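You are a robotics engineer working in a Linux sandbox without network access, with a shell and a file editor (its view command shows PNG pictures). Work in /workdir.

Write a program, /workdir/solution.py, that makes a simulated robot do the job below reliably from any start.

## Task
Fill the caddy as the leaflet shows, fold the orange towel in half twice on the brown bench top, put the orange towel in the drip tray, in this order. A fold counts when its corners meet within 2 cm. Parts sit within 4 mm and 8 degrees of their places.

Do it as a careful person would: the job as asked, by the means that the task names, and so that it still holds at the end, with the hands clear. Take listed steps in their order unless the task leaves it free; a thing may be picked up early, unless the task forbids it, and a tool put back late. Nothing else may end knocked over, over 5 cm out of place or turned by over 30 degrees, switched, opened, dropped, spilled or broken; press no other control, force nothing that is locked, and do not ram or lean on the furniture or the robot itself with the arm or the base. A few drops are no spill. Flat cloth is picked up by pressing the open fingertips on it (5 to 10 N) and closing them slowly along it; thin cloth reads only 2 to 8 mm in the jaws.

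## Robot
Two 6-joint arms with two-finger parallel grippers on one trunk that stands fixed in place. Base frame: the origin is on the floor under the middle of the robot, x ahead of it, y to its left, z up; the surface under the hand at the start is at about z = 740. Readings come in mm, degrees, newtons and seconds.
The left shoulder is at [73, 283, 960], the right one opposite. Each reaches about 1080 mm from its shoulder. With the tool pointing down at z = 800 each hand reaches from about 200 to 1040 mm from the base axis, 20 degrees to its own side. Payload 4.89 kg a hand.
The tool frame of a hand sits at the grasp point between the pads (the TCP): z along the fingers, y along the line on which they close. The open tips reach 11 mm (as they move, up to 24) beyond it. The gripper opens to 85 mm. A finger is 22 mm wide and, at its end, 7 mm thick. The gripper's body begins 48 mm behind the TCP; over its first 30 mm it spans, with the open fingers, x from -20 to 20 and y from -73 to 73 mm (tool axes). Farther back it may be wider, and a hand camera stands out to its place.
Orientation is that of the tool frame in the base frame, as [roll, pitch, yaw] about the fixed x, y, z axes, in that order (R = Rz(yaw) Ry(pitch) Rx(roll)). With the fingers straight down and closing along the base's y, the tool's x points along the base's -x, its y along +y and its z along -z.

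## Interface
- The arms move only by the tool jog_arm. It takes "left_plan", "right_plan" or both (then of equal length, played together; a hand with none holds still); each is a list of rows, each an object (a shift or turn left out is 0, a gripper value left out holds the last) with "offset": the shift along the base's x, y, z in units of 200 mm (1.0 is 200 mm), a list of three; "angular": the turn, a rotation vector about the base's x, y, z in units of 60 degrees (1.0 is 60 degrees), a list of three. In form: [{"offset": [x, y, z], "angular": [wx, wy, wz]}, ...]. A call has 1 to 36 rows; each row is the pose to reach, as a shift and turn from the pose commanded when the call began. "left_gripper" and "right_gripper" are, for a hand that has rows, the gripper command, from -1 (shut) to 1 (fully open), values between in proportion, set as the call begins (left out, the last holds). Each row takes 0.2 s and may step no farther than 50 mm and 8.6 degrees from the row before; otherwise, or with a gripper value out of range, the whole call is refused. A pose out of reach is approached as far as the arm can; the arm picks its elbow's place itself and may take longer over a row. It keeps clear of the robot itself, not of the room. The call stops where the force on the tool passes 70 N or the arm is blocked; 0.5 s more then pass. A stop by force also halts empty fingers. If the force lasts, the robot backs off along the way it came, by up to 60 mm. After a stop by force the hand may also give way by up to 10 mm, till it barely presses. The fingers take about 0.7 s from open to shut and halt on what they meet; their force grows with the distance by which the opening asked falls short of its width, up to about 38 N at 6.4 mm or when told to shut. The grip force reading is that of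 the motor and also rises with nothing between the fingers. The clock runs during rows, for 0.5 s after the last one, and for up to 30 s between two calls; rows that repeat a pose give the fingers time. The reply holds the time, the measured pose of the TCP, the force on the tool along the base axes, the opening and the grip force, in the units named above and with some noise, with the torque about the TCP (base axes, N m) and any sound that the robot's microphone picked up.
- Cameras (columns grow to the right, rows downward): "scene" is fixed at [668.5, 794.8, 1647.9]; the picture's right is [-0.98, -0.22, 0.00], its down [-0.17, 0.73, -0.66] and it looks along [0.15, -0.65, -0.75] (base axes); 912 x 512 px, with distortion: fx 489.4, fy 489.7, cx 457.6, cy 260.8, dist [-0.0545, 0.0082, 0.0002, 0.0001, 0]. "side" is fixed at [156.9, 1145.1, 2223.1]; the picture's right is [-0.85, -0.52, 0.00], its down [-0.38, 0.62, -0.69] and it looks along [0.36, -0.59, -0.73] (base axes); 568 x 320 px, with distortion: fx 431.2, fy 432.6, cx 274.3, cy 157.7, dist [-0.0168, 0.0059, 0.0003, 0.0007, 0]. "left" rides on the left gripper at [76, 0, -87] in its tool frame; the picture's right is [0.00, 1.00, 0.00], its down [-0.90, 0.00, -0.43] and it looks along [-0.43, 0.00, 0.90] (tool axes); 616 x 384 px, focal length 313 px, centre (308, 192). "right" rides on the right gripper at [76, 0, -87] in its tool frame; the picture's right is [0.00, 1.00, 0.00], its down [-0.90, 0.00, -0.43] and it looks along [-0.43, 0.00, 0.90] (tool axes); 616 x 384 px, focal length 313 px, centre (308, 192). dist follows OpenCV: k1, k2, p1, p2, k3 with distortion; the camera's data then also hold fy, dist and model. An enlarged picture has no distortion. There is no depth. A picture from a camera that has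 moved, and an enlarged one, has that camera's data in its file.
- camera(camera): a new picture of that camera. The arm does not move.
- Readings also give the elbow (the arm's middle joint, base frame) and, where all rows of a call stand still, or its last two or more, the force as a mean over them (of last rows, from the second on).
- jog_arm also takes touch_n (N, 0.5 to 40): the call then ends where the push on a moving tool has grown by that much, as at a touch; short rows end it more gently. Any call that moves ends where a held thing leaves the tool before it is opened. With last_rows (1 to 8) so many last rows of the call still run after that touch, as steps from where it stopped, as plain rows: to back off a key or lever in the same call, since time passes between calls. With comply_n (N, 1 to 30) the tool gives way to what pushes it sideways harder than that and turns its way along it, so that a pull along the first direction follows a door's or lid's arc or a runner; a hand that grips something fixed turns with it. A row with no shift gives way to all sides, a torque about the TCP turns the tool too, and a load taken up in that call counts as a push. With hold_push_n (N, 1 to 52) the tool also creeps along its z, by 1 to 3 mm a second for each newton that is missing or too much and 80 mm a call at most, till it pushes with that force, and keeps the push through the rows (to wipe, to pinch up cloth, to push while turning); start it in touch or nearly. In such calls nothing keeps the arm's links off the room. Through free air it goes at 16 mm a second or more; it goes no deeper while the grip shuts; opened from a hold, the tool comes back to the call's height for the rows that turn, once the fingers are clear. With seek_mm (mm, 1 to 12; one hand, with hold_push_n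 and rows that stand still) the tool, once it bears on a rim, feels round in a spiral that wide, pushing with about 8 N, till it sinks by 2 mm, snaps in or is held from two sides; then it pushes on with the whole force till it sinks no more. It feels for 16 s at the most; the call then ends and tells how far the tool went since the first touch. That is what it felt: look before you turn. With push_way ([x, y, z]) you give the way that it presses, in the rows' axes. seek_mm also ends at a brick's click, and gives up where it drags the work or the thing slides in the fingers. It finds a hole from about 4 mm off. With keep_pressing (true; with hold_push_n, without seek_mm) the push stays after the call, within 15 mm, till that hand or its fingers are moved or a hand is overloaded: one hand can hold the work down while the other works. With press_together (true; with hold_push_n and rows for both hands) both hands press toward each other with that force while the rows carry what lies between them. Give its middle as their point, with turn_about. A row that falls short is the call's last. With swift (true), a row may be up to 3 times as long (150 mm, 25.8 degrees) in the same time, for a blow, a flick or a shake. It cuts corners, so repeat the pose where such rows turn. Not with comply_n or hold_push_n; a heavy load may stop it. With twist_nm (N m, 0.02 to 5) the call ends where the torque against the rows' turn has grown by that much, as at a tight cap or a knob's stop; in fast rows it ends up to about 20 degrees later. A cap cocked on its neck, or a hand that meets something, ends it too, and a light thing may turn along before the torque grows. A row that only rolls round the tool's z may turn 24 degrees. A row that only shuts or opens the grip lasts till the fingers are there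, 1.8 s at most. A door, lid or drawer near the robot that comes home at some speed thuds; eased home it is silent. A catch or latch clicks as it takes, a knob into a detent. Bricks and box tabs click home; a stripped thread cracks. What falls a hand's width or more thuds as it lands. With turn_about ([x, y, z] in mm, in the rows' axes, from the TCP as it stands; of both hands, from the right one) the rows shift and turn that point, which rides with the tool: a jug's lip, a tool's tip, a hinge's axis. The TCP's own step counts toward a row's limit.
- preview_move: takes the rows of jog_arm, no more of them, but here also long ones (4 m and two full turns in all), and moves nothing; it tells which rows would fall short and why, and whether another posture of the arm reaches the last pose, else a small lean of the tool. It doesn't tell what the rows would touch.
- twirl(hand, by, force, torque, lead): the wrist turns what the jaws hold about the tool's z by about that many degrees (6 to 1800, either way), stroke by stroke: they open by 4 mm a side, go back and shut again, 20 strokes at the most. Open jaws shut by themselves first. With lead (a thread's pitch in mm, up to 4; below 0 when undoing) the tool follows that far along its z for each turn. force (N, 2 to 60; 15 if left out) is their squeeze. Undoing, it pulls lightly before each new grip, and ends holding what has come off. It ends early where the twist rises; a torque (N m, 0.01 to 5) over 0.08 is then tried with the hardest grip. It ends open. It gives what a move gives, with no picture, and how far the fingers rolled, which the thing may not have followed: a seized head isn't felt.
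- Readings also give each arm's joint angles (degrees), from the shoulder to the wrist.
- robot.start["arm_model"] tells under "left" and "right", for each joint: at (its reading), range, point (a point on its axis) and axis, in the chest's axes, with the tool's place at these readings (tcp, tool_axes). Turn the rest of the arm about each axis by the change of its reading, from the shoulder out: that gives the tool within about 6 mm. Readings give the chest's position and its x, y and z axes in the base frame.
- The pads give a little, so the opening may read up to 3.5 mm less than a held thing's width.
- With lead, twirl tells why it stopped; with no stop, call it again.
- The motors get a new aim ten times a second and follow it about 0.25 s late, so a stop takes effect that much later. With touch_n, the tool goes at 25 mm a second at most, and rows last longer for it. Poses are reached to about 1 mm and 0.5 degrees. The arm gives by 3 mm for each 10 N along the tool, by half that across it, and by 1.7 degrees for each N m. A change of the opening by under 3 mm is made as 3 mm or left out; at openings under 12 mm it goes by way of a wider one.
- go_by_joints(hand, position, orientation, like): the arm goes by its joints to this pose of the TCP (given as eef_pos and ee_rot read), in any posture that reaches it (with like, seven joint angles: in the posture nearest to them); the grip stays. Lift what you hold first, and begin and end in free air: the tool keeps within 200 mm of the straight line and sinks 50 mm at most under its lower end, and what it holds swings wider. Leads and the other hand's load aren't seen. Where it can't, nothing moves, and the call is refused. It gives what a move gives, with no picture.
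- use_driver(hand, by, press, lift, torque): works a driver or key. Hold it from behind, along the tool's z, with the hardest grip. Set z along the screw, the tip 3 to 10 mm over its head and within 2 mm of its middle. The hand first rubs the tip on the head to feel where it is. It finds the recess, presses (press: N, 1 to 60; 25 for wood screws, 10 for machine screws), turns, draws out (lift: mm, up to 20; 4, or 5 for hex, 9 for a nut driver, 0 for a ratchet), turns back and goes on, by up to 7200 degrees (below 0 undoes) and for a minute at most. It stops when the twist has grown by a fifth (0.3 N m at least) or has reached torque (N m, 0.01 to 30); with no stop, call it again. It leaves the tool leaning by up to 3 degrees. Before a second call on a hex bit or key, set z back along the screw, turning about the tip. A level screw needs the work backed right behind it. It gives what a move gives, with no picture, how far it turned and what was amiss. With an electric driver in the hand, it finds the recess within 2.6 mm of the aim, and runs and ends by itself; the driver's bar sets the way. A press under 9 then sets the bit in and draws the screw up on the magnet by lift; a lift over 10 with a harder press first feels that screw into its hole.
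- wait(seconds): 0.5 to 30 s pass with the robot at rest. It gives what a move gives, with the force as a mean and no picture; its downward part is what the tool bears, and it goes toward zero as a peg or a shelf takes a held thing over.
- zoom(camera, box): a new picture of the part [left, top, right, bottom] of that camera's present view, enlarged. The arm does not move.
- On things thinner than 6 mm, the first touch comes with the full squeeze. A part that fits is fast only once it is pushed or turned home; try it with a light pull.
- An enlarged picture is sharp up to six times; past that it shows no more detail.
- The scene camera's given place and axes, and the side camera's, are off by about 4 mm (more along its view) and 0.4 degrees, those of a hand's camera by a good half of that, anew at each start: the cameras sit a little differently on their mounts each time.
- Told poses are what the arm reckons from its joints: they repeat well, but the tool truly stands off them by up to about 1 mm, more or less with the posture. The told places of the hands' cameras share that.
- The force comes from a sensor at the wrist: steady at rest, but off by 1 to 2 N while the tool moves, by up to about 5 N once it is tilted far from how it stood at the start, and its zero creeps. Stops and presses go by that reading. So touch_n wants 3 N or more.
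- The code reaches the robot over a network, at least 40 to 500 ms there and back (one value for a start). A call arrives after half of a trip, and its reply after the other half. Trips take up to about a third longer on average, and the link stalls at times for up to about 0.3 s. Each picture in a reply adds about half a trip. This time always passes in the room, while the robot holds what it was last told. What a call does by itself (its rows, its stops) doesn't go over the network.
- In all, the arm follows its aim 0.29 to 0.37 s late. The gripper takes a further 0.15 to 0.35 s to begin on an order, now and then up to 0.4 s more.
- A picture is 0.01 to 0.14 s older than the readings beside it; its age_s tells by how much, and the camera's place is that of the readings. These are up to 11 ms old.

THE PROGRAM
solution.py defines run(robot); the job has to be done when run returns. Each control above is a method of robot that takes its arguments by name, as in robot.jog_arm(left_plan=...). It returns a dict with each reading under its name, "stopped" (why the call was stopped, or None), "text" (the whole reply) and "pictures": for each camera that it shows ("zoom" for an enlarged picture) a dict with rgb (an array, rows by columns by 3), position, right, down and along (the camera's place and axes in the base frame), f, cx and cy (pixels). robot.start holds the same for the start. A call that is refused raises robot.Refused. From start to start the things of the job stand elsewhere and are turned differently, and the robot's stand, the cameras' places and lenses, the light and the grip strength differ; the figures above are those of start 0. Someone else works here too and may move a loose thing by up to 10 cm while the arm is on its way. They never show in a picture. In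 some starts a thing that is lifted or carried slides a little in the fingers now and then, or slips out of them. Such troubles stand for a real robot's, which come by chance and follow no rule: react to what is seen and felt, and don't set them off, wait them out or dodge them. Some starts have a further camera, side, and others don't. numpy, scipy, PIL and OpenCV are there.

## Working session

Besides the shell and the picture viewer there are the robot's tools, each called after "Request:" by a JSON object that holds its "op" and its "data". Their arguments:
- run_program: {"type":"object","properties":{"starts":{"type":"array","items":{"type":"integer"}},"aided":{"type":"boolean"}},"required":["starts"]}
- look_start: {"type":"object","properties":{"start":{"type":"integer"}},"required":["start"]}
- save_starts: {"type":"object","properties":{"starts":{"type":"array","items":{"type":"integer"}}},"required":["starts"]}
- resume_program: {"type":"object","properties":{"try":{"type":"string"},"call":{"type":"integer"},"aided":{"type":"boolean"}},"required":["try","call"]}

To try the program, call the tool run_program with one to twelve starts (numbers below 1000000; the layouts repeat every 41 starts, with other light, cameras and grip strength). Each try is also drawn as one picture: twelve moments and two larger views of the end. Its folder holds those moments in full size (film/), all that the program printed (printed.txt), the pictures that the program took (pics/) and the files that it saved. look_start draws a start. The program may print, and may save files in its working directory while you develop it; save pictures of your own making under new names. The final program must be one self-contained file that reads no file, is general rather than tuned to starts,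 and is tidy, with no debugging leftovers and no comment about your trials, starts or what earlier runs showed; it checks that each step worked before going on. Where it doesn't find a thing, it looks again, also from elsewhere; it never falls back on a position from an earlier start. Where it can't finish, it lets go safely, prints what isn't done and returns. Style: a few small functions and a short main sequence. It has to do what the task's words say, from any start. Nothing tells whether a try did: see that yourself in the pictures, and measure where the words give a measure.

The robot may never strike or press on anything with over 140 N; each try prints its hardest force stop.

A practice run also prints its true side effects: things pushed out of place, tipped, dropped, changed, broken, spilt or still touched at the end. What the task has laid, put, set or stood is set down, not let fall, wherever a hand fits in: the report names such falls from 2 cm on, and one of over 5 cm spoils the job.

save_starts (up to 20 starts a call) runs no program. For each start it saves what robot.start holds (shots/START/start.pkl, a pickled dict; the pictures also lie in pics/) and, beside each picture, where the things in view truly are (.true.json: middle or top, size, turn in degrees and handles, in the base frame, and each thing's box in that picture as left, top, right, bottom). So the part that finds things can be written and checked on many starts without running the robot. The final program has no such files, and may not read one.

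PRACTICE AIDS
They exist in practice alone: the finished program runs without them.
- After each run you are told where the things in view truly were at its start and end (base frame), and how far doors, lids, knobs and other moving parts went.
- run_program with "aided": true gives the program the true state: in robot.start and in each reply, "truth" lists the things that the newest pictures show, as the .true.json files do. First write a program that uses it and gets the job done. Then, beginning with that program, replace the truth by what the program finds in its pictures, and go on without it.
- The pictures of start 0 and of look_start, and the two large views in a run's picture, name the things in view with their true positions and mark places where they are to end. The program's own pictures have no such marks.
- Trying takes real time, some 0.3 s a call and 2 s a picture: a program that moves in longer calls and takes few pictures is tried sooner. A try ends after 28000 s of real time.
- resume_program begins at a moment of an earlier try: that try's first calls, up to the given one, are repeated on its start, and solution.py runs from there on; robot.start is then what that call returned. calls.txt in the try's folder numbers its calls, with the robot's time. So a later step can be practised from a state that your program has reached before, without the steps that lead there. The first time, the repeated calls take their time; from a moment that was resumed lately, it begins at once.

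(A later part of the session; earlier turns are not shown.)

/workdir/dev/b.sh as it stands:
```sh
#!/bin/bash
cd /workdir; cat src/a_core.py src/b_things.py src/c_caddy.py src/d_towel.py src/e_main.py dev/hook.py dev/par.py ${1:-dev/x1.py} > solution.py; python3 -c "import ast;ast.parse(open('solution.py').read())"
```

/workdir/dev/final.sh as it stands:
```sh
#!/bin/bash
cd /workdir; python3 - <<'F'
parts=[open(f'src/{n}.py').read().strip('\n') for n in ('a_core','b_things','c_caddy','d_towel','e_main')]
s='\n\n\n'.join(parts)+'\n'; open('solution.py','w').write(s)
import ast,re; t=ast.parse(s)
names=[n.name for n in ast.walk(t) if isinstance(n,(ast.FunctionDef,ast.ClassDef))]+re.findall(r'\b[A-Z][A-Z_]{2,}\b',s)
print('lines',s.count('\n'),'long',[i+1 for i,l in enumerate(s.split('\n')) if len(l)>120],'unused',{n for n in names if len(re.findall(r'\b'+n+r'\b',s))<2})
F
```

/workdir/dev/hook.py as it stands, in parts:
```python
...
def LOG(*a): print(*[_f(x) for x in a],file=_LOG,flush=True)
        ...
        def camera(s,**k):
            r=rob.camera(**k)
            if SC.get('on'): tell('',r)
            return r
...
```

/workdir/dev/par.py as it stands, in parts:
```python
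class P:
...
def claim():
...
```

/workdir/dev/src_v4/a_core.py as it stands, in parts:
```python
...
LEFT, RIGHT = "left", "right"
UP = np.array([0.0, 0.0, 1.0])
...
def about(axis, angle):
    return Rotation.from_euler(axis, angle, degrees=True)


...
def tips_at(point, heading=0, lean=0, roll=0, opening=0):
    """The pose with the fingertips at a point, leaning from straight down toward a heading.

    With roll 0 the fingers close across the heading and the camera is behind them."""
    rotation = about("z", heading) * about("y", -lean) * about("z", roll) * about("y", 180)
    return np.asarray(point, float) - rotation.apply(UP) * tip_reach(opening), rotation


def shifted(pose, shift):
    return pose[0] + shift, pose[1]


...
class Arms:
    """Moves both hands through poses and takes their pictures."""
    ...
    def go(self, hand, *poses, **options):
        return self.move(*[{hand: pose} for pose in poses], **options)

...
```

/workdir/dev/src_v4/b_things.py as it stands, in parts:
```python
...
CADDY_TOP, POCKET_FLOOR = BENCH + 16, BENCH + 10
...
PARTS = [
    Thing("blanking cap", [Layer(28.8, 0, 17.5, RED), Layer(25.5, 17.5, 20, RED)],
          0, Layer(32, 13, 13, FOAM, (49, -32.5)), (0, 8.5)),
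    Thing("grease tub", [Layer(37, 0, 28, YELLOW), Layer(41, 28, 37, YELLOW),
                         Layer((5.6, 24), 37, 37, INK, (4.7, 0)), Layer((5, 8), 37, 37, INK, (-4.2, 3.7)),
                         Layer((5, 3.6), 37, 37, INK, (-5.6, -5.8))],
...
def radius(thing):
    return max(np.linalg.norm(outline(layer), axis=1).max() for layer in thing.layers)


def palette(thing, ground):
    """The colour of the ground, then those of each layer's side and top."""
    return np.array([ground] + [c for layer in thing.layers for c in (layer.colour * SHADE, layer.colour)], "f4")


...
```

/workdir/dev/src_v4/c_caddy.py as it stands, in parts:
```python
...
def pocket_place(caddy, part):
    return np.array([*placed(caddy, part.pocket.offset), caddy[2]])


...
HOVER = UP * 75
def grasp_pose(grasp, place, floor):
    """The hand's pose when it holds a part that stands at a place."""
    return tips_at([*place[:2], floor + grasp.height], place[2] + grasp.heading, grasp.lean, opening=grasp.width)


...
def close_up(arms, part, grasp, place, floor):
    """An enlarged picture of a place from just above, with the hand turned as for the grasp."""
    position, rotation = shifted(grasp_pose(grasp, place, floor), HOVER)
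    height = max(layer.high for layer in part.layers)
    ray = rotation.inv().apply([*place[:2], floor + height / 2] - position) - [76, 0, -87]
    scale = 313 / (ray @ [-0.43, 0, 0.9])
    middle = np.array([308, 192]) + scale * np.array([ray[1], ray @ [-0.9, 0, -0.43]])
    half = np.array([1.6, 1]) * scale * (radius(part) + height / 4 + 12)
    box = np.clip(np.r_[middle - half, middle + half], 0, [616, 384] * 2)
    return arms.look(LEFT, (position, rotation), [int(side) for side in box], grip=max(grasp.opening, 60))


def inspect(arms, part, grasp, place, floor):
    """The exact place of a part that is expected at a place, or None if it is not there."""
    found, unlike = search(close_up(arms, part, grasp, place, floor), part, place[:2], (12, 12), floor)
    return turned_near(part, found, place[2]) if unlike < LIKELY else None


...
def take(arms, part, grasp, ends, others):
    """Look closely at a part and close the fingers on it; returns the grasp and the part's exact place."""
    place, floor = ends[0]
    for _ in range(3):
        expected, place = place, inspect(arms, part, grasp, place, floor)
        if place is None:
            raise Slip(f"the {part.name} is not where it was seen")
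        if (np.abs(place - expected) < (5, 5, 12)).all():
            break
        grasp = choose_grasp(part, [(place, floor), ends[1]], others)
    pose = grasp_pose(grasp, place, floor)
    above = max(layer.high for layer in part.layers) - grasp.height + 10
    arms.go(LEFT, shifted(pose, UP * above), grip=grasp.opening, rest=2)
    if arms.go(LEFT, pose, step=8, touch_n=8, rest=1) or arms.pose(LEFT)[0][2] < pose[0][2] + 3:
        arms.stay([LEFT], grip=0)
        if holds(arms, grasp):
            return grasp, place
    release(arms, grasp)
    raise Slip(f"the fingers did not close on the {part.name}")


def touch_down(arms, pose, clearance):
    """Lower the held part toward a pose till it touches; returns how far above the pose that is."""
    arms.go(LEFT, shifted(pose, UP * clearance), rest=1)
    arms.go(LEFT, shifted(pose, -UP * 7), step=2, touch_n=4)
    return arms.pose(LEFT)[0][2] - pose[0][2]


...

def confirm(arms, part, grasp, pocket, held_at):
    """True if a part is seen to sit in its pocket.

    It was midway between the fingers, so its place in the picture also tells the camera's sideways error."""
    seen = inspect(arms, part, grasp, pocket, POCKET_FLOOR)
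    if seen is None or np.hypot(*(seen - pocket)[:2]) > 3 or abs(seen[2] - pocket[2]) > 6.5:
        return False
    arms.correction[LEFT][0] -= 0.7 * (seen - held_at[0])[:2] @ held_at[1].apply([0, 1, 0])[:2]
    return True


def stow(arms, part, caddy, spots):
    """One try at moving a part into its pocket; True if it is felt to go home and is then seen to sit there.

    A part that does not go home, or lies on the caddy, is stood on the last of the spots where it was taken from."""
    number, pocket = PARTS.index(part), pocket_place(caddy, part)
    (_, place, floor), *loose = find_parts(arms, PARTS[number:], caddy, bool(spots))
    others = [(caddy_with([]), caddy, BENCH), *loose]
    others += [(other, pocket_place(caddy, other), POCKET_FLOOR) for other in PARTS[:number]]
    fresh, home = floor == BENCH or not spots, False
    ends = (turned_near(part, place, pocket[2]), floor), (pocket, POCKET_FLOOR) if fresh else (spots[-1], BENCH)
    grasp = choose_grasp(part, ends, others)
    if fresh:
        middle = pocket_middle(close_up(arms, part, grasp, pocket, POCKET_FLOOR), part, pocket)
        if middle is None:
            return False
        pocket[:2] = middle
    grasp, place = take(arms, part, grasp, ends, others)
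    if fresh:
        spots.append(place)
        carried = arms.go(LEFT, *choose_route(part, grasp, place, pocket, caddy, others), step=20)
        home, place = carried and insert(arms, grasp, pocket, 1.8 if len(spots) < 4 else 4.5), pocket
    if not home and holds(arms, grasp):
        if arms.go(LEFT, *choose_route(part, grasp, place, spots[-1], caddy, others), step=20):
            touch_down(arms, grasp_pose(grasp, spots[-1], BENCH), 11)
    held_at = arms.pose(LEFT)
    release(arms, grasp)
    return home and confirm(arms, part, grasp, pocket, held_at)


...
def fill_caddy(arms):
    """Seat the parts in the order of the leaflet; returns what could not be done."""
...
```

```bash
cd /workdir; cp final_v2.py solution.py; for s in 40 32; do echo == $s; grep "=====\|TRUE\|^grasp\|confirm\|#" runs/125_start$s/log.txt | sed 's/  */ /g' | cut -c1-150; done
```

```text
== 40
===== blanking cap 18.4
grasp [0.10 0 29 45 8.5]
 TRUE taken [ 78. -95.5] z750.0 T0.0 inhand [ 0.5 0.2 23.1] F [0.3, 0.1, 0.4] M [0.0, 0.04, 0.0]
 TRUE tap h=0.6 [-2. -0.5] z760.0 T1.0 inhand [ 1.1 -0.1 22.9] F [0.1, -0.1, 0.7] M [-0.01, -0.01, 0.02]
confirm True 0.39
 TRUE end [-2. -0.5] z760.0 T0.0 inhand [ 1. 0. 97.8] F [0.3, -0.3, -0.4] M [0.03, 0.04, -0.01]
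===== grease tub 55
grasp [-33 0 41 57 19.0]
 TRUE taken [ 75. 118.5] z759.0 T0.0 inhand [ 1.1 0.4 22.9] F [0.2, 0.1, 0.3] M [-0.01, 0.03, 0.02]
 TRUE tap h=0.5 [-2. 0.5] z769.0 T0.0 inhand [ 1.4 -0.3 22.8] F [0.0, 0.1, 0.3] M [-0.03, -0.03, 0.01]
confirm True 0.06
 TRUE end [-2. 0.5] z768.0 T0.0 inhand [ 1.8 -0.8 98.6] F [-0.3, 0.0, 0.0] M [0.01, -0.05, 0.0]
===== mains filter 94
grasp [41 0 25 41 22]
 TRUE taken [ 150. -208.5] z767.0 T0.0 inhand [ 0.1 -0.4 19.3] F [-0.3, 0.2, 0.1] M [-0.04, -0.04, 0.0]
 TRUE tap h=0.2 [ 0. -0.5] z777.0 T0.0 inhand [-0.4 -0.6 19.4] F [-0.2, 0.0, 1.1] M [0.0, -0.05, 0.0]
confirm True 0.37
 TRUE end [ 0. -0.5] z777.0 T0.0 inhand [-1. -0.6 94.2] F [-0.3, 0.1, 0.3] M [-0.01, -0.05, 0.0]
===== thermostat 132
grasp [-77 0 25 41 9.0]
 TRUE taken [280.5 91.5] z755.0 T0.0 inhand [ 1.3 0.3 18.1] F [-0.2, 0.4, -0.1] M [-0.05, -0.01, 0.0]
 TRUE tap h=-0.0 [0.5 0.5] z765.0 T0.0 inhand [ 1.1 0.2 18.2] F [-0.3, -0.1, 0.5] M [-0.01, -0.05, 0.02]
confirm True -0.10
 TRUE end [0.5 0.5] z765.0 T0.0 inhand [-0. -0. 92.6] F [-0.5, -0.5, -0.2] M [0.06, -0.07, 0.01]
===== sealed bearing 172
grasp [30 0 47 63 7.0]
 TRUE taken [ 168.5 -119.5] z747.0 T0.0 inhand [-0.5 0.3 21.5] F [-0.1, 0.0, 0.0] M [0.01, -0.05, 0.02]
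 TRUE tap h=0.3 [-0.5 -0.5] z757.0 T0.0 inhand [ 0.2 0.1 21.6] F [-0.4, 0.2, 0.2] M [0.0, -0.09, 0.01]
confirm True 0.11
 TRUE end [-0.5 -0.5] z757.0 T0.0 inhand [ 0.4 0.1 96.5] F [-0.4, -0.1, -0.4] M [0.02, -0.05, 0.01]
===== door catch 210
grasp [-90 0 26 42 10.0]
 TRUE taken [175. 71.5] z754.0 T0.0 inhand [ 0.6 -0.2 20.3] F [-0.3, 0.0, 0.4] M [0.0, -0.04, 0.02]
 TRUE tap h=5.3 [0. 0.5] z769.0 T0.0 inhand [ 0.7 0.2 20.4] F [-0.6, -0.3, -0.5] M [-0.02, -0.04, 0.02]
 TRUE tap h=0.3 [ 0. -0.5] z764.0 T0.0 inhand [ 1.4 0.4 20.4] F [-0.7, 0.3, 0.7] M [-0.02, -0.1, 0.01]
confirm True -0.25
 TRUE end [ 0. -0.5] z764.0 T0.0 inhand [ 0.3 0.6 95.2] F [-0.2, -0.1, -0.7] M [0.0, -0.04, 0.0]
===== motor brush 252
grasp [-90 0 16 32 7.5]
 TRUE taken [199.5 164.5] z754.0 T0.0 inhand [ 1.6 0.6 18.1] F [-0.2, -0.1, 0.4] M [0.0, -0.02, 0.02]
 TRUE tap h=6.2 [-0.5 1.5] z770.0 T0.0 inhand [ 1.5 0.4 18.2] F [-0.5, -0.2, 0.5] M [0.0, 0.0, 0.02]
 TRUE tap h=-0.1 [ 0.5 -1.5] z764.0 T0.0 inhand [ 0.7 0.7 17.9] F [-0.4, 0.0, 1.1] M [0.01, -0.08, 0.01]
confirm True -0.40
 TRUE end [ 0.5 -1.5] z764.0 T0.0 inhand [-1.7 0.5 93. ] F [-0.7, 0.0, 0.1] M [-0.01, -0.1, 0.0]
===== tape reel 293
grasp [-45 5 55 71 8.7]
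 TRUE taken [288.5 86.5] z749.0 T0.0 inhand [ 1.4 -0.1 20.7] F [-0.6, -0.2, 2.2] M [0.03, -0.15, 0.02]
 TRUE tap h=1.0 [-1.5 0.5] z758.0 T0.0 inhand [ 1.8 -0.1 21.6] F [-0.6, -0.4, 1.8] M [0.02, 0.01, 0.03]
confirm True -0.14
 TRUE end [-1.5 0.5] z758.0 T0.0 inhand [ 8.4 -0.3 95.5] F [-0.3, -0.3, 0.0] M [0.04, -0.05, 0.01]
== 32
===== blanking cap 19.6
grasp [45 0 29 45 8.5]
 TRUE taken [ 88. -47.5] z750.0 T0.0 inhand [ 1.1 -0.7 22.4] F [-0.1, -0.8, -0.1] M [0.14, -0.03, 0.01]
 TRUE tap h=0.1 [-2. -0.5] z760.0 T0.0 inhand [ 1. -0.6 22.4] F [-0.3, 0.0, 0.5] M [0.0, -0.04, 0.02]
confirm True -1.1
 TRUE end [-2. -0.5] z760.0 T0.0 inhand [ 0.1 0.4 97.2] F [-0.3, 0.1, -0.1] M [-0.01, -0.05, 0.01]
===== grease tub 58
grasp [-72 0 41 57 19.0]
 TRUE taken [85. 84.5] z759.0 T0.0 inhand [-0.7 0.6 22.5] F [-0.1, -0.1, -0.1] M [0.02, -0.03, 0.01]
 TRUE tap h=0.2 [-2. 0.5] z769.0 T0.0 inhand [-0.8 0.5 22.5] F [-0.2, -0.3, 0.4] M [0.02, -0.09, 0.02]
confirm True -1.1
 TRUE end [-2. 0.5] z768.0 T0.0 inhand [-0.4 -0.2 98.2] F [-0.5, -0.6, -0.3] M [0.09, -0.08, 0.0]
===== mains filter 111
grasp [39 0 25 41 22]
 TRUE taken [ 101. -246.5] z767.0 T0.0 inhand [ 0.5 -0.3 19.1] F [0.3, -0.2, 0.2] M [0.04, 0.02, 0.02]
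 TRUE tap h=7.3 [-1. -0.5] z777.0 T0.0 inhand [ 0.2 -0.2 26.5] F [-0.2, -0.1, 0.7] M [0.04, -0.03, 0.01]
 TRUE tap h=7.4 [0. 0.5] z777.0 T0.0 inhand [ 0.2 -0.6 26.6] F [0.0, -0.3, -0.2] M [0.05, -0.05, 0.02]
 TRUE tap h=7.4 [-2. -1.5] z777.0 T0.0 inhand [ 0.6 -0.5 26.6] F [-0.4, -0.4, 0.5] M [0.07, -0.09, 0.02]
 TRUE tap h=7.5 [-2. 1.5] z777.0 T0.0 inhand [-0. 0.1 26.7] F [0.1, 0.2, 0.3] M [-0.01, -0.04, 0.02]
 TRUE tap h=11.6 [-1. -1.5] z781.0 T0.0 inhand [ 0.2 -0.7 26.8] F [0.1, 0.5, -1.2] M [0.06, -0.02, 0.01]
 TRUE tap h=11.7 [-3. 0.5] z782.0 T0.0 inhand [ 0.5 0.1 25.9] F [-0.3, -0.4, -0.4] M [0.08, -0.05, 0.01]
 TRUE tap h=13.2 [ 1. -0.5] z783.0 T0.0 inhand [-0.1 -0.5 26.4] F [-0.3, -0.1, 0.7] M [0.03, -0.01, 0.02]
 TRUE tap h=13.1 [1. 1.5] z783.0 T0.0 inhand [ 0.9 -0.3 26.3] F [-0.4, -0.2, 0.7] M [0.04, -0.08, 0.03]
 TRUE tap h=13.1 [-4. -2.5] z783.0 T0.0 inhand [ 0.3 -0.1 26.3] F [0.1, -0.2, 0.6] M [0.03, 0.0, 0.02]
 TRUE tap h=13.1 [3. 3.5] z783.0 T0.0 inhand [-0.2 0. 26.3] F [-0.1, 0.1, 1.1] M [0.04, -0.05, 0.02]
 TRUE tap h=13.3 [-5. -4.5] z783.0 T0.0 inhand [ 0.7 -0.6 26.5] F [-0.3, 0.0, 0.6] M [0.02, -0.07, 0.01]
 TRUE tap h=12.9 [0. 2.5] z783.0 T1.0 inhand [-0. 0.1 26.1] F [0.0, -1.1, -0.5] M [0.03, -0.05, 0.02]
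 TRUE tap h=13.3 [-2. -3.5] z783.0 T0.0 inhand [-0. -0.6 26.5] F [-0.1, 0.1, 0.2] M [-0.01, -0.04, 0.02]
 TRUE tap h=13.1 [-4. -0.5] z783.0 T1.0 inhand [-0.1 -0.3 26.3] F [0.1, -0.7, 0.7] M [0.08, 0.0, 0.02]
 TRUE tap h=13.4 [ 2. -0.5] z783.0 T0.0 inhand [ 0.8 -0.4 26.6] F [-0.4, -0.1, 0.9] M [0.03, -0.08, 0.02]
 TRUE tap h=7.5 [ 101. -246.5] z767.0 T0.0 inhand [ 1.1 -0.3 26.7] F [0.0, -0.2, -0.1] M [0.05, -0.04, 0.02]
 TRUE end [ 101. -246.5] z767.0 T0.0 inhand [ 0.5 -0.8 101.7] F [-0.1, -0.4, 0.0] M [0.08, -0.02, 0.0]
===== mains filter 218
grasp [-40 0 25 41 22]
 TRUE taken [ 102. -246.5] z767.0 T0.0 inhand [-1.3 0.6 19.5] F [-0.7, -0.2, 0.0] M [0.05, -0.1, 0.02]
 TRUE tap h=-0.2 [-1. 0.5] z777.0 T0.0 inhand [-0.9 0.8 19. ] F [0.0, -0.3, 0.9] M [0.04, -0.03, 0.02]
confirm True -0.97
 TRUE end [-1. 0.5] z777.0 T0.0 inhand [-1.5 0. 94.5] F [-0.4, -0.2, -0.5] M [0.04, -0.07, 0.0]
===== thermostat 255
grasp [-8.2 0 25 41 9.0]
 TRUE taken [177.5 146.5] z755.0 T0.0 inhand [-0.7 0.6 18.5] F [-0.4, 0.2, 0.1] M [-0.02, -0.08, 0.02]
 TRUE tap h=0.1 [-1.5 0.5] z765.0 T0.0 inhand [-0.3 -0.1 18.3] F [-0.5, 0.2, 1.0] M [-0.03, -0.09, 0.02]
confirm True -1.3
 TRUE end [-1.5 0.5] z765.0 T0.0 inhand [ 0.2 -0.4 93.6] F [-0.2, 0.1, -0.5] M [0.0, -0.04, 0.01]
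===== sealed bearing 293
grasp [-45 0 47 63 7.0]
 TRUE taken [ 179.5 -116.5] z747.0 T0.0 inhand [-0.7 0.4 21.2] F [-0.1, -0.4, -0.4] M [0.02, -0.02, 0.01]
 TRUE tap h=-0.4 [-1.5 0.5] z757.0 T0.0 inhand [-0.9 -0.1 20.9] F [-0.1, 0.1, 0.1] M [-0.02, -0.04, 0.01]
confirm True -0.93
 TRUE end [-1.5 0.5] z757.0 T0.0 inhand [ 0.3 0.5 97. ] F [-0.1, -0.1, -0.7] M [0.02, -0.02, 0.02]
===== door catch 332
grasp [-90 0 26 42 10.0]
 TRUE taken [180. -23.5] z754.0 T0.0 inhand [-0.2 0.7 20. ] F [-0.3, -0.3, -0.1] M [0.06, -0.04, 0.02]
 TRUE tap h=-0.3 [-1. 0.5] z764.0 T0.0 inhand [-0.9 0.9 19.8] F [-0.5, 0.3, 0.5] M [-0.04, -0.07, 0.02]
confirm True -0.43
 TRUE end [-1. 0.5] z764.0 T0.0 inhand [-0.8 1.2 94.9] F [-0.3, 0.1, -0.7] M [-0.02, -0.06, 0.0]
===== motor brush 370
grasp [-90 0 16 32 7.5]
 TRUE taken [268.5 68.5] z754.0 T0.0 inhand [-0. 0.3 17.8] F [0.0, -0.3, -0.2] M [0.05, -0.02, 0.03]
 TRUE tap h=5.5 [-0.5 1.5] z770.0 T0.0 inhand [ 0.1 0.3 17.5] F [-0.4, -0.5, 1.0] M [0.03, -0.06, 0.02]
 TRUE tap h=-0.6 [-0.5 -0.5] z764.0 T0.0 inhand [ 0.3 0.7 17.4] F [-0.1, 0.1, 1.1] M [0.0, -0.05, 0.01]
confirm True -0.30
 TRUE end [-0.5 -0.5] z764.0 T0.0 inhand [-1.7 1.5 92.6] F [0.2, -0.1, -0.4] M [0.01, 0.01, 0.01]
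===== tape reel 417
grasp [-45 5 55 71 8.7]
 TRUE taken [302.5 106.5] z748.0 T0.0 inhand [-1.2 0.6 21.2] F [-0.3, 0.2, -0.3] M [-0.04, -0.06, 0.02]
 TRUE tap h=4.0 [-0.5 1.5] z763.0 T2.0 inhand [-0.9 0.3 19.9] F [-0.6, -0.2, 0.2] M [-0.02, -0.08, 0.02]
 TRUE tap h=0.6 [ 0.5 -0.5] z759.0 T1.0 inhand [-0.9 -0. 20.5] F [0.1, 0.5, 0.3] M [-0.05, -0.06, 0.03]
confirm True -0.43
 TRUE end [ 0.5 -0.5] z758.0 T0.0 inhand [ 4.1 -0.7 96.1] F [-0.2, -0.2, -0.5] M [0.03, -0.07, 0.01]
```

```bash
cd /workdir; python3 - <<'F'
p='src/b_things.py'; s=open(p).read()
s=s.replace('''def palette(thing, ground):''','''def tallness(thing):
    return max(layer.high for layer in thing.layers)


def palette(thing, ground):''')
open(p,'w').write(s)
p='src/c_caddy.py'; s=open(p).read()
s=s.replace('''    height = max(layer.high for layer in part.layers)
    ray = rotation.inv().apply([*place[:2], floor + height / 2] - position) - [76, 0, -87]''','''    ray = rotation.inv().apply([*place[:2], floor + tallness(part) / 2] - position) - [76, 0, -87]''')
s=s.replace("(radius(part) + height / 4 + 12)","(radius(part) + tallness(part) / 4 + 12)")
s=s.replace('''    above = max(layer.high for layer in part.layers) - grasp.height + 10
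    arms.go(LEFT, shifted(pose, UP * above), grip=grasp.opening, rest=2)''','''    arms.go(LEFT, shifted(pose, UP * (tallness(part) - grasp.height + 10)), grip=grasp.opening, rest=2)''')
s=s.replace('''    """Lower the held part toward a pose till it touches; returns how far above the pose that is."""''','''    """Lower the hand toward a pose till it or its load touches; returns how far above the pose that is."""''')
s=s.replace('''def confirm(arms, part, grasp, pocket, held_at):
    """True if a part is seen to sit in its pocket.

    It was midway between the fingers, so its place in the picture also tells the camera's sideways error."""
    seen = inspect(arms, part, grasp, pocket, POCKET_FLOOR)
    if seen is None or np.hypot(*(seen - pocket)[:2]) > 3 or abs(seen[2] - pocket[2]) > 6.5:
        return False
''','''def stands_proud(arms, part, grasp, pocket):
    """Feel whether a part's top is too high. A squat part with an edge on the rim looks seated from above."""
    opening = max(grasp.width - 29, 0)
    top = tips_at([*pocket[:2], POCKET_FLOOR + tallness(part)], pocket[2] + grasp.heading, opening=opening)
    arms.go(LEFT, shifted(top, UP * 55), grip=opening, rest=4)
    excess = touch_down(arms, top, 12)
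    arms.go(LEFT, shifted(top, HOVER))
    return excess > 2


def confirm(arms, part, grasp, pocket, held_at):
    """True if a part is seen to sit in its pocket and, if squat, felt to be all the way down.

    It was midway between the fingers, so its place in the picture also tells the camera's sideways error."""
    seen = inspect(arms, part, grasp, pocket, POCKET_FLOOR)
    if seen is None or np.hypot(*(seen - pocket)[:2]) > 3 or abs(seen[2] - pocket[2]) > 6.5:
        return False
    if tallness(part) < 1.5 * radius(part) and stands_proud(arms, part, grasp, pocket):
        return False
''')
open(p,'w').write(s)
F
cat > dev/x13.py <<'F'
CUR={}
def TRUTH(arms,tag):
    part=CUR['part']
    t=[t for t in arms.robot.camera(camera=LEFT).get('truth',[]) if t['name']==part.name]
    if t:
        t=t[0]
        LOG('   TRUE',tag,str((np.array(t['centre'][:2])-pocket_place(np.array([710,370,0]),part)[:2]).round(1)),'z%.1f'%t['centre'][2],'T%.1f'%t['tilt'])
_stow=stow; _insert=insert
def stow(arms,part,caddy,spots):
    CUR.update(part=part,force=None if spots else P.cock.get(PARTS.index(part)))
    try: r=_stow(arms,part,caddy,spots)
    except Slip: r=False
    TRUTH(arms,'end')
    return r
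def insert(arms,grasp,goal,tol):
    if CUR['force'] is None: return _insert(arms,grasp,goal,tol)
    touch_down(arms,shifted(grasp_pose(grasp,goal,POCKET_FLOOR),about('z',goal[2]+grasp.heading).apply([*CUR['force'],0])),13); return True
_confirm=confirm
def confirm(arms,part,grasp,pocket,held_at):
    if CUR['force'] is not None:
        TRUTH(arms,'forced'); LOG('PROUD',stands_proud(arms,part,grasp,pocket)); TRUTH(arms,'after')
    return _confirm(arms,part,grasp,pocket,held_at)
def run(robot):
    claim(); arms=Arms(robot); print(fill_caddy(arms))
F
cat dev/q.sh; dev/b.sh dev/x13.py; rm -f jobs/*; dev/q.sh "cock={7:(-3.2,0),4:(3,0)}" "cock={7:(3.2,0),5:(3.2,0)}" "cock={4:(-3,0),6:(-3,0)}" "cock={0:(-3,0),7:(0,3)}"; ls jobs
```

```text
#!/bin/bash
rm -f /workdir/jobs/*; i=10; for j in "$@"; do echo "$j" > /workdir/jobs/$i; i=$((i+1)); done
10
11
12
13
```

Request:
{"op": "run_program", "data": {"starts": [40,81,122,30], "aided": true}}

```text
start 40: the program ran to its end; ended at 555 s after 310 calls; force stops 0; side effects: none; picture: runs/126_start40/film.png
truly, at the start (base frame, mm): mains filter middle [910.0, 258.0, 767.0], turned -98.0 degrees; grease tub middle [834.0, 521.0, 759.0], turned -72.0 degrees; blanking cap middle [837.0, 242.0, 750.0], turned -66.0 degrees; door catch middle [934.0, 344.0, 754.0], turned -84.0 degrees; sealed bearing middle [848.0, 348.0, 747.0], turned -94.0 degrees; thermostat middle [961.0, 494.0, 755.0], turned -58.0 degrees; tape reel middle [970.0, 424.0, 748.0], turned -82.0 degrees; motor brush middle [879.0, 437.0, 754.0], turned -82.0 degrees; orange towel middle [805.0, -15.0, 744.0], its own corners [[671.0, -225.0, 743.0], [944.0, -225.0, 743.0], [953.0, 192.0, 743.0], [657.0, 194.0, 744.0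]], 99% lying open; brown bench top top [960.0, 0.0, 740.0], turned -90.0 degrees; drip top [792.0, -421.0, 744.0], turned -86.0 degrees; spares caddy middle [710.0, 370.0, 748.0], turned -90.0 degrees
truly, at the end (base frame, mm): mains filter middle [757.0, 467.0, 777.0], turned -90.0 degrees; grease tub middle [759.0, 403.0, 768.0], turned -89.0 degrees; blanking cap middle [757.0, 337.0, 760.0], turned -66.0 degrees; door catch middle [759.0, 273.0, 764.0], turned -91.0 degrees; sealed bearing middle [680.0, 468.0, 757.0], turned -96.0 degrees; thermostat middle [681.0, 402.0, 765.0], turned -90.0 degrees; tape reel middle [680.0, 338.0, 758.0], turned -82.0 degrees; motor brush middle [680.0, 271.0, 764.0], turned -90.0 degrees; orange towel middle [805.0, -15.0, 744.0], its own corners [[671.0, -225.0, 743.0], [944.0, -225.0, 743.0], [953.0, 192.0, 743.0], [657.0, 194.0, 744.0]], 99% lying open; brown bench top top [960.0, 0.0, 740.0], turned -90.0 degrees; drip top [792.0, -421.0, 744.0], turned -86.0 degrees; spares caddy middle [710.0, 370.0, 748.0], turned -90.0 degrees
[]

start 81: the program ran to its end; ended at 601 s after 299 calls; force stops 0; side effects: none; picture: runs/126_start81/film.png
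truly, at the start (base frame, mm): mains filter middle [910.0, 258.0, 767.0], turned -98.0 degrees; grease tub middle [834.0, 521.0, 759.0], turned -72.0 degrees; blanking cap middle [837.0, 242.0, 750.0], turned -66.0 degrees; door catch middle [934.0, 344.0, 754.0], turned -84.0 degrees; sealed bearing middle [848.0, 348.0, 747.0], turned -94.0 degrees; thermostat middle [961.0, 494.0, 755.0], turned -58.0 degrees; tape reel middle [970.0, 424.0, 748.0], turned -82.0 degrees; motor brush middle [879.0, 437.0, 754.0], turned -82.0 degrees; orange towel middle [805.0, -15.0, 744.0], its own corners [[671.0, -225.0, 743.0], [944.0, -225.0, 743.0], [953.0, 192.0, 743.0], [657.0, 194.0, 744.0]], 99% lying open; brown bench top top [960.0, 0.0, 740.0], turned -90.0 degrees; drip top [792.0, -421.0, 744.0], turned -86.0 degrees; spares caddy middle [710.0, 370.0, 748.0], turned -90.0 degrees
truly, at the end (base frame, mm): mains filter middle [758.0, 468.0, 777.0], turned -90.0 degrees; grease tub middle [759.0, 403.0, 768.0], turned -89.0 degrees; blanking cap middle [757.0, 338.0, 760.0], turned -66.0 degrees; door catch middle [758.0, 271.0, 764.0], turned -90.0 degrees; sealed bearing middle [680.0, 468.0, 757.0], turned -93.0 degrees; thermostat middle [680.0, 401.0, 765.0], turned -90.0 degrees; tape reel middle [681.0, 338.0, 758.0], turned -84.0 degrees; motor brush middle [680.0, 271.0, 764.0], turned -90.0 degrees; orange towel middle [805.0, -15.0, 744.0], its own corners [[671.0, -225.0, 743.0], [944.0, -225.0, 743.0], [953.0, 192.0, 743.0], [657.0, 194.0, 744.0]], 99% lying open; brown bench top top [960.0, 0.0, 740.0], turned -90.0 degrees; drip top [792.0, -421.0, 744.0], turned -86.0 degrees; spares caddy middle [710.0, 370.0, 748.0], turned -90.0 degrees
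[]

start 122: the program ran to its end; ended at 592 s after 336 calls; force stops 0; side effects: none; picture: runs/126_start122/film.png
truly, at the start (base frame, mm): mains filter middle [910.0, 258.0, 767.0], turned -98.0 degrees; grease tub middle [834.0, 521.0, 759.0], turned -72.0 degrees; blanking cap middle [837.0, 242.0, 750.0], turned -66.0 degrees; door catch middle [934.0, 344.0, 754.0], turned -84.0 degrees; sealed bearing middle [848.0, 348.0, 747.0], turned -94.0 degrees; thermostat middle [961.0, 494.0, 755.0], turned -58.0 degrees; tape reel middle [970.0, 424.0, 748.0], turned -82.0 degrees; motor brush middle [879.0, 437.0, 754.0], turned -82.0 degrees; orange towel middle [805.0, -15.0, 744.0], its own corners [[671.0, -225.0, 743.0], [944.0, -225.0, 743.0], [953.0, 192.0, 743.0], [657.0, 194.0, 744.0]], 99% lying open; brown bench top top [960.0, 0.0, 740.0], turned -90.0 degrees; drip top [792.0, -421.0, 744.0], turned -86.0 degrees; spares caddy middle [710.0, 370.0, 748.0], turned -90.0 degrees
truly, at the end (base frame, mm): mains filter middle [758.0, 466.0, 777.0], turned -90.0 degrees; grease tub middle [759.0, 403.0, 768.0], turned -90.0 degrees; blanking cap middle [758.0, 338.0, 760.0], turned -65.0 degrees; door catch middle [757.0, 272.0, 764.0], turned -90.0 degrees; sealed bearing middle [680.0, 468.0, 757.0], turned -94.0 degrees; thermostat middle [680.0, 402.0, 765.0], turned -90.0 degrees; tape reel middle [679.0, 339.0, 758.0], turned -85.0 degrees; motor brush middle [681.0, 272.0, 764.0], turned -90.0 degrees; orange towel middle [805.0, -15.0, 744.0], its own corners [[671.0, -225.0, 743.0], [944.0, -225.0, 743.0], [953.0, 192.0, 743.0], [657.0, 194.0, 744.0]], 99% lying open; brown bench top top [960.0, 0.0,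 740.0], turned -90.0 degrees; drip top [792.0, -421.0, 744.0], turned -86.0 degrees; spares caddy middle [710.0, 370.0, 748.0], turned -90.0 degrees
[]

start 30: the program ran to its end; ended at 570 s after 292 calls; force stops 0; side effects: none; picture: runs/126_start30/film.png
truly, at the start (base frame, mm): mains filter middle [903.0, 213.0, 767.0], turned -90.0 degrees; grease tub middle [839.0, 527.0, 759.0], turned -77.0 degrees; blanking cap middle [840.0, 262.0, 750.0], turned -101.0 degrees; door catch middle [941.0, 326.0, 754.0], turned -70.0 degrees; sealed bearing middle [841.0, 345.0, 747.0], turned -82.0 degrees; thermostat middle [1010.0, 526.0, 755.0], turned -45.0 degrees; tape reel middle [931.0, 403.0, 748.0], turned -91.0 degrees; motor brush middle [926.0, 467.0, 754.0], turned -45.0 degrees; orange towel middle [805.0, -15.0, 744.0], its own corners [[671.0, -225.0, 743.0], [944.0, -225.0, 743.0], [953.0, 192.0, 743.0], [657.0, 194.0, 744.0]], 99% lying open; brown bench top top [960.0, 0.0, 740.0], turned -90.0 degrees; drip top [844.0, -361.0, 744.0], turned -83.0 degrees; spares caddy middle [710.0, 370.0, 748.0], turned -90.0 degrees
truly, at the end (base frame, mm): mains filter middle [759.0, 468.0, 777.0], turned -90.0 degrees; grease tub middle [758.0, 403.0, 768.0], turned -89.0 degrees; blanking cap middle [757.0, 339.0, 760.0], turned -101.0 degrees; door catch middle [758.0, 272.0, 764.0], turned -90.0 degrees; sealed bearing middle [680.0, 467.0, 757.0], turned -82.0 degrees; thermostat middle [680.0, 403.0, 765.0], turned -89.0 degrees; tape reel middle [681.0, 338.0, 758.0], turned -91.0 degrees; motor brush middle [680.0, 273.0, 764.0], turned -90.0 degrees; orange towel middle [805.0, -15.0, 744.0], its own corners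 [[671.0, -225.0, 743.0], [944.0, -225.0, 743.0], [953.0, 192.0, 743.0], [657.0, 194.0, 744.0]], 99% lying open; brown bench top top [960.0, 0.0, 740.0], turned -90.0 degrees; drip top [844.0, -361.0, 744.0], turned -83.0 degrees; spares caddy middle [710.0, 370.0, 748.0], turned -90.0 degrees
[]
```

```bash
cd /workdir; rm -f jobs/*; cp final_v2.py solution.py; for s in 40 81 122 30; do echo; echo == $s; grep "JOB\|=====\|TRUE\|felt\|confirm\|PROUD\|#\|^!" runs/126_start$s/log.txt | sed 's/  */ /g; s/felt /f/; s/===== [a-z]* /\n/; s/ TRUE//' | cut -c1-120 | tr '\n' '|' | sed 's/||/\n/g'; done
```

```text
== 40
JOB cock={4:(-3,0),6:(-3,0)}
cap 18.7|f0.13|f-0.10|confirm True 0.61| end [-2. -0.5] z760.0 T0.0
tub 62|f11.4|f12.7|f11.6|f12.6|f7.9|f12.0|f7.5|f12.8|f12.8|f12.6|f13.5|f12.7|f11.4|f12.8|f12.2|f7.5| end [ 74. 118.5] z759.0 T0.0
tub 158|f0.57|confirm True 0.57| end [0. 0.5] z768.0 T0.0
filter 198|f-0.37|confirm True 0.59| end [-2. -0.5] z777.0 T0.0
235|f0.69|confirm True 0.28| end [ 0.5 -0.5] z765.0 T0.0
bearing 275| # 302 stopped in row 24 (left hand): the held thing left the tool; the commanded pose is now the measured one| end [84.5 92.5] z747.0 T0.0
bearing 307|f0.37|f-0.32|confirm True 0.26| end [-0.5 0.5] z757.0 T0.0
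catch 352|f-0.44|f-0.10|confirm True -0.05| end [0. 0.5] z764.0 T0.0
brush 393|f5.9| forced [-0.5 0.5] z767.0 T9.0|f4.2|PROUD True| after [-0.5 0.5] z767.0 T9.0|f3.9|confirm False -0.05| end [-0.5 0.5] z767.0 T9.0
brush 440| # 471 stopped in row 32 (left hand): the held thing left the tool; the commanded pose is now the measured one| end [193.5 108.5] z754.0 T0.0
brush 478|f0.42|f-0.20|confirm True -0.16| end [-0.5 -1.5] z764.0 T0.0
reel 519|f0.41|f-1.4|confirm True 0.26| end [-0.5 0.5] z758.0 T0.0|
== 81
JOB cock={7:(-3.2,0),4:(3,0)}
cap 20|! take the fingers did not close on the blanking cap| end [138. -23.5] z750.0 T0.0
cap 52|f0.33|f0.50|confirm True 0.52| end [-2. 0.5] z760.0 T0.0
tub 99|f0.27|confirm True 0.57| end [0. 0.5] z768.0 T0.0
filter 143|f-0.07|confirm True 0.33| end [-1. 0.5] z777.0 T0.0
186|f4.6|f-0.01|confirm True 0.80| end [-0.5 -1.5] z765.0 T0.0
bearing 233|f6.3| forced [ 1.5 -2.5] z761.0 T10.0|f4.8|PROUD True| after [ 1.5 -1.5] z761.0 T10.0|f4.7|confirm False 0.80| end [ 1.5 -1.5] z761.0 T9.0
bearing 290|f-0.13| end [ 167.5 -120.5] z747.0 T0.0
bearing 335|f-0.03|f0.18|confirm True 0.97| end [-0.5 0.5] z757.0 T0.0
catch 382|f6.6|f0.66|f0.50|confirm True 1.0| end [-1. -1.5] z764.0 T0.0
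brush 432|f5.5|f-0.28|f0.30|confirm True 1.3| end [-0.5 -1.5] z764.0 T0.0
reel 481|f5.4| forced [-2.5 2.5] z762.0 T7.0|f3.3|PROUD True| after [-2.5 2.5] z762.0 T7.0|f3.4|confirm False 1.3| end [-2.5 1.5] z762.0 T7.0
reel 528|f0.21| end [288.5 86.5] z748.0 T0.0
reel 561|f0.41|f-0.93|confirm True 1.4| end [0.5 0.5] z758.0 T0.0|
== 122
JOB cock={0:(-3,0),7:(0,3)}
cap 18.7|f5.8| forced [-3. 0.5] z763.0 T14.0|f4.5|PROUD True| after [-3. 0.5] z763.0 T14.0|f4.9|confirm False 2.0| end [-3. 0.5] z763.0 T14.0
cap 70|f-0.77| end [ 76. -95.5] z750.0 T0.0
cap 110|f-0.27|f-0.20|confirm True 2.0| end [-1. 0.5] z760.0 T0.0
tub 154|f0.47|confirm True 2.0| end [0. 0.5] z768.0 T0.0
filter 195|f0.13|confirm True 2.2| end [-1. -1.5] z777.0 T0.0
231|f4.5|f4.7|f5.3|f5.6|f5.2|f5.5|f-0.31|confirm True 1.5| end [-0.5 -0.5] z765.0 T0.0
bearing 295|f0.57|f-0.42|confirm True 1.6| end [-0.5 0.5] z757.0 T0.0
catch 339|f5.5|f5.6|f5.6|f5.4|f5.5|f5.9|f4.9|f5.5|f5.3|f5.7|f5.7|f5.7|f5.6|f5.5|f-0.44|f-0.30|confirm True 1.5| end [-2. -1.5] z764.0 T0.0
brush 435|f-0.18|f-0.40|confirm True 1.1| end [ 0.5 -0.5] z764.0 T0.0
reel 481|f4.9| forced [1.5 2.5] z761.0 T6.0|f2.8|PROUD True| after [1.5 2.5] z761.0 T6.0|f2.7|confirm False 1.1| end [0.5 2.5] z761.0 T6.0
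reel 524|f-0.59| end [288.5 85.5] z748.0 T0.0
reel 555|f0.21|f-1.4|confirm True 1.5| end [-1.5 1.5] z758.0 T0.0|
== 30
JOB cock={7:(3.2,0),5:(3.2,0)}
cap 20|f0.43|f-0.30|confirm True 0.15| end [-2. 0.5] z760.0 T0.0
tub 68|f0.67|confirm True -0.35| end [-1. 0.5] z768.0 T0.0
filter 111|f0.13|confirm True -0.29| end [0. 0.5] z777.0 T0.0
158|f0.75|confirm True -0.09| end [-0.5 0.5] z765.0 T0.0
bearing 206|f0.57|f-0.52|confirm True 0.02| end [-0.5 -0.5] z757.0 T0.0
catch 252|f6.5| forced [-1. -0.5] z767.0 T7.0|f3.9|PROUD True| after [-1. -0.5] z767.0 T7.0|f3.9|confirm False 0.02| end [-1. -0.5] z767.0 T7.0
catch 302| # 330 stopped in row 13 (left hand): the held thing left the tool; the commanded pose is now the measured one| end [149. 43.5] z754.0 T0.0
catch 336|f6.0|f0.06|f-0.40|confirm True 0.01| end [-1. -0.5] z764.0 T0.0
brush 385|f0.02|f-0.30|confirm True 0.06| end [-0.5 0.5] z764.0 T0.0
reel 435|! take the fingers did not close on the tape reel| end [188.5 44.5] z748.0 T0.0
reel 456|f6.3| forced [ 1.5 -0.5] z761.0 T7.0|f2.9|PROUD True| after [ 1.5 -0.5] z761.0 T6.0|f2.9|confirm False 0.06| end [ 1.5 -0.5] z761.0 T6.0
reel 500|f0.13| end [186.5 44.5] z748.0 T0.0
reel 532|f0.53|f-1.5|confirm True 0.01| end [0.5 0.5] z758.0 T0.0|
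```

```bash
cd /workdir; sed -i 's/    return excess > 2$/    return excess > 1.6/' src/c_caddy.py; sed -i 's/True if it is felt to go home and is then seen to sit there\./True if it is felt to go home and then found to sit there./' src/c_caddy.py; dev/final.sh; cp solution.py final_v3.py; diff final_v2.py final_v3.py
```

```text
lines 1028 long [] unused {'TM_SQDIFF', 'run', 'MORPH_CLOSE', 'CHAIN_APPROX_NONE', 'RETR_EXTERNAL', 'INTER_LINEAR'}
256a257,260
> def tallness(thing):
>     return max(layer.high for layer in thing.layers)
> 
> 
545,546c549
<     height = max(layer.high for layer in part.layers)
<     ray = rotation.inv().apply([*place[:2], floor + height / 2] - position) - [76, 0, -87]
---
>     ray = rotation.inv().apply([*place[:2], floor + tallness(part) / 2] - position) - [76, 0, -87]
549c552
<     half = np.array([1.6, 1]) * scale * (radius(part) + height / 4 + 12)
---
>     half = np.array([1.6, 1]) * scale * (radius(part) + tallness(part) / 4 + 12)
580,581c583
<     above = max(layer.high for layer in part.layers) - grasp.height + 10
<     arms.go(LEFT, shifted(pose, UP * above), grip=grasp.opening, rest=2)
---
>     arms.go(LEFT, shifted(pose, UP * (tallness(part) - grasp.height + 10)), grip=grasp.opening, rest=2)
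591c593
<     """Lower the held part toward a pose till it touches; returns how far above the pose that is."""
---
>     """Lower the hand toward a pose till it or its load touches; returns how far above the pose that is."""
607a610,619
> def stands_proud(arms, part, grasp, pocket):
>     """Feel whether a part's top is too high. A squat part with an edge on the rim looks seated from above."""
>     opening = max(grasp.width - 29, 0)
>     top = tips_at([*pocket[:2], POCKET_FLOOR + tallness(part)], pocket[2] + grasp.heading, opening=opening)
>     arms.go(LEFT, shifted(top, UP * 55), grip=opening, rest=4)
>     excess = touch_down(arms, top, 12)
>     arms.go(LEFT, shifted(top, HOVER))
>     return excess > 1.6
> 
> 
609c621
<     """True if a part is seen to sit in its pocket.
---
>     """True if a part is seen to sit in its pocket and, if squat, felt to be all the way down.
614a627,628
>     if tallness(part) < 1.5 * radius(part) and stands_proud(arms, part, grasp, pocket):
>         return False
620c634
<     """One try at moving a part into its pocket; True if it is felt to go home and is then seen to sit there.
---
>     """One try at moving a part into its pocket; True if it is felt to go home and then found to sit there.
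```

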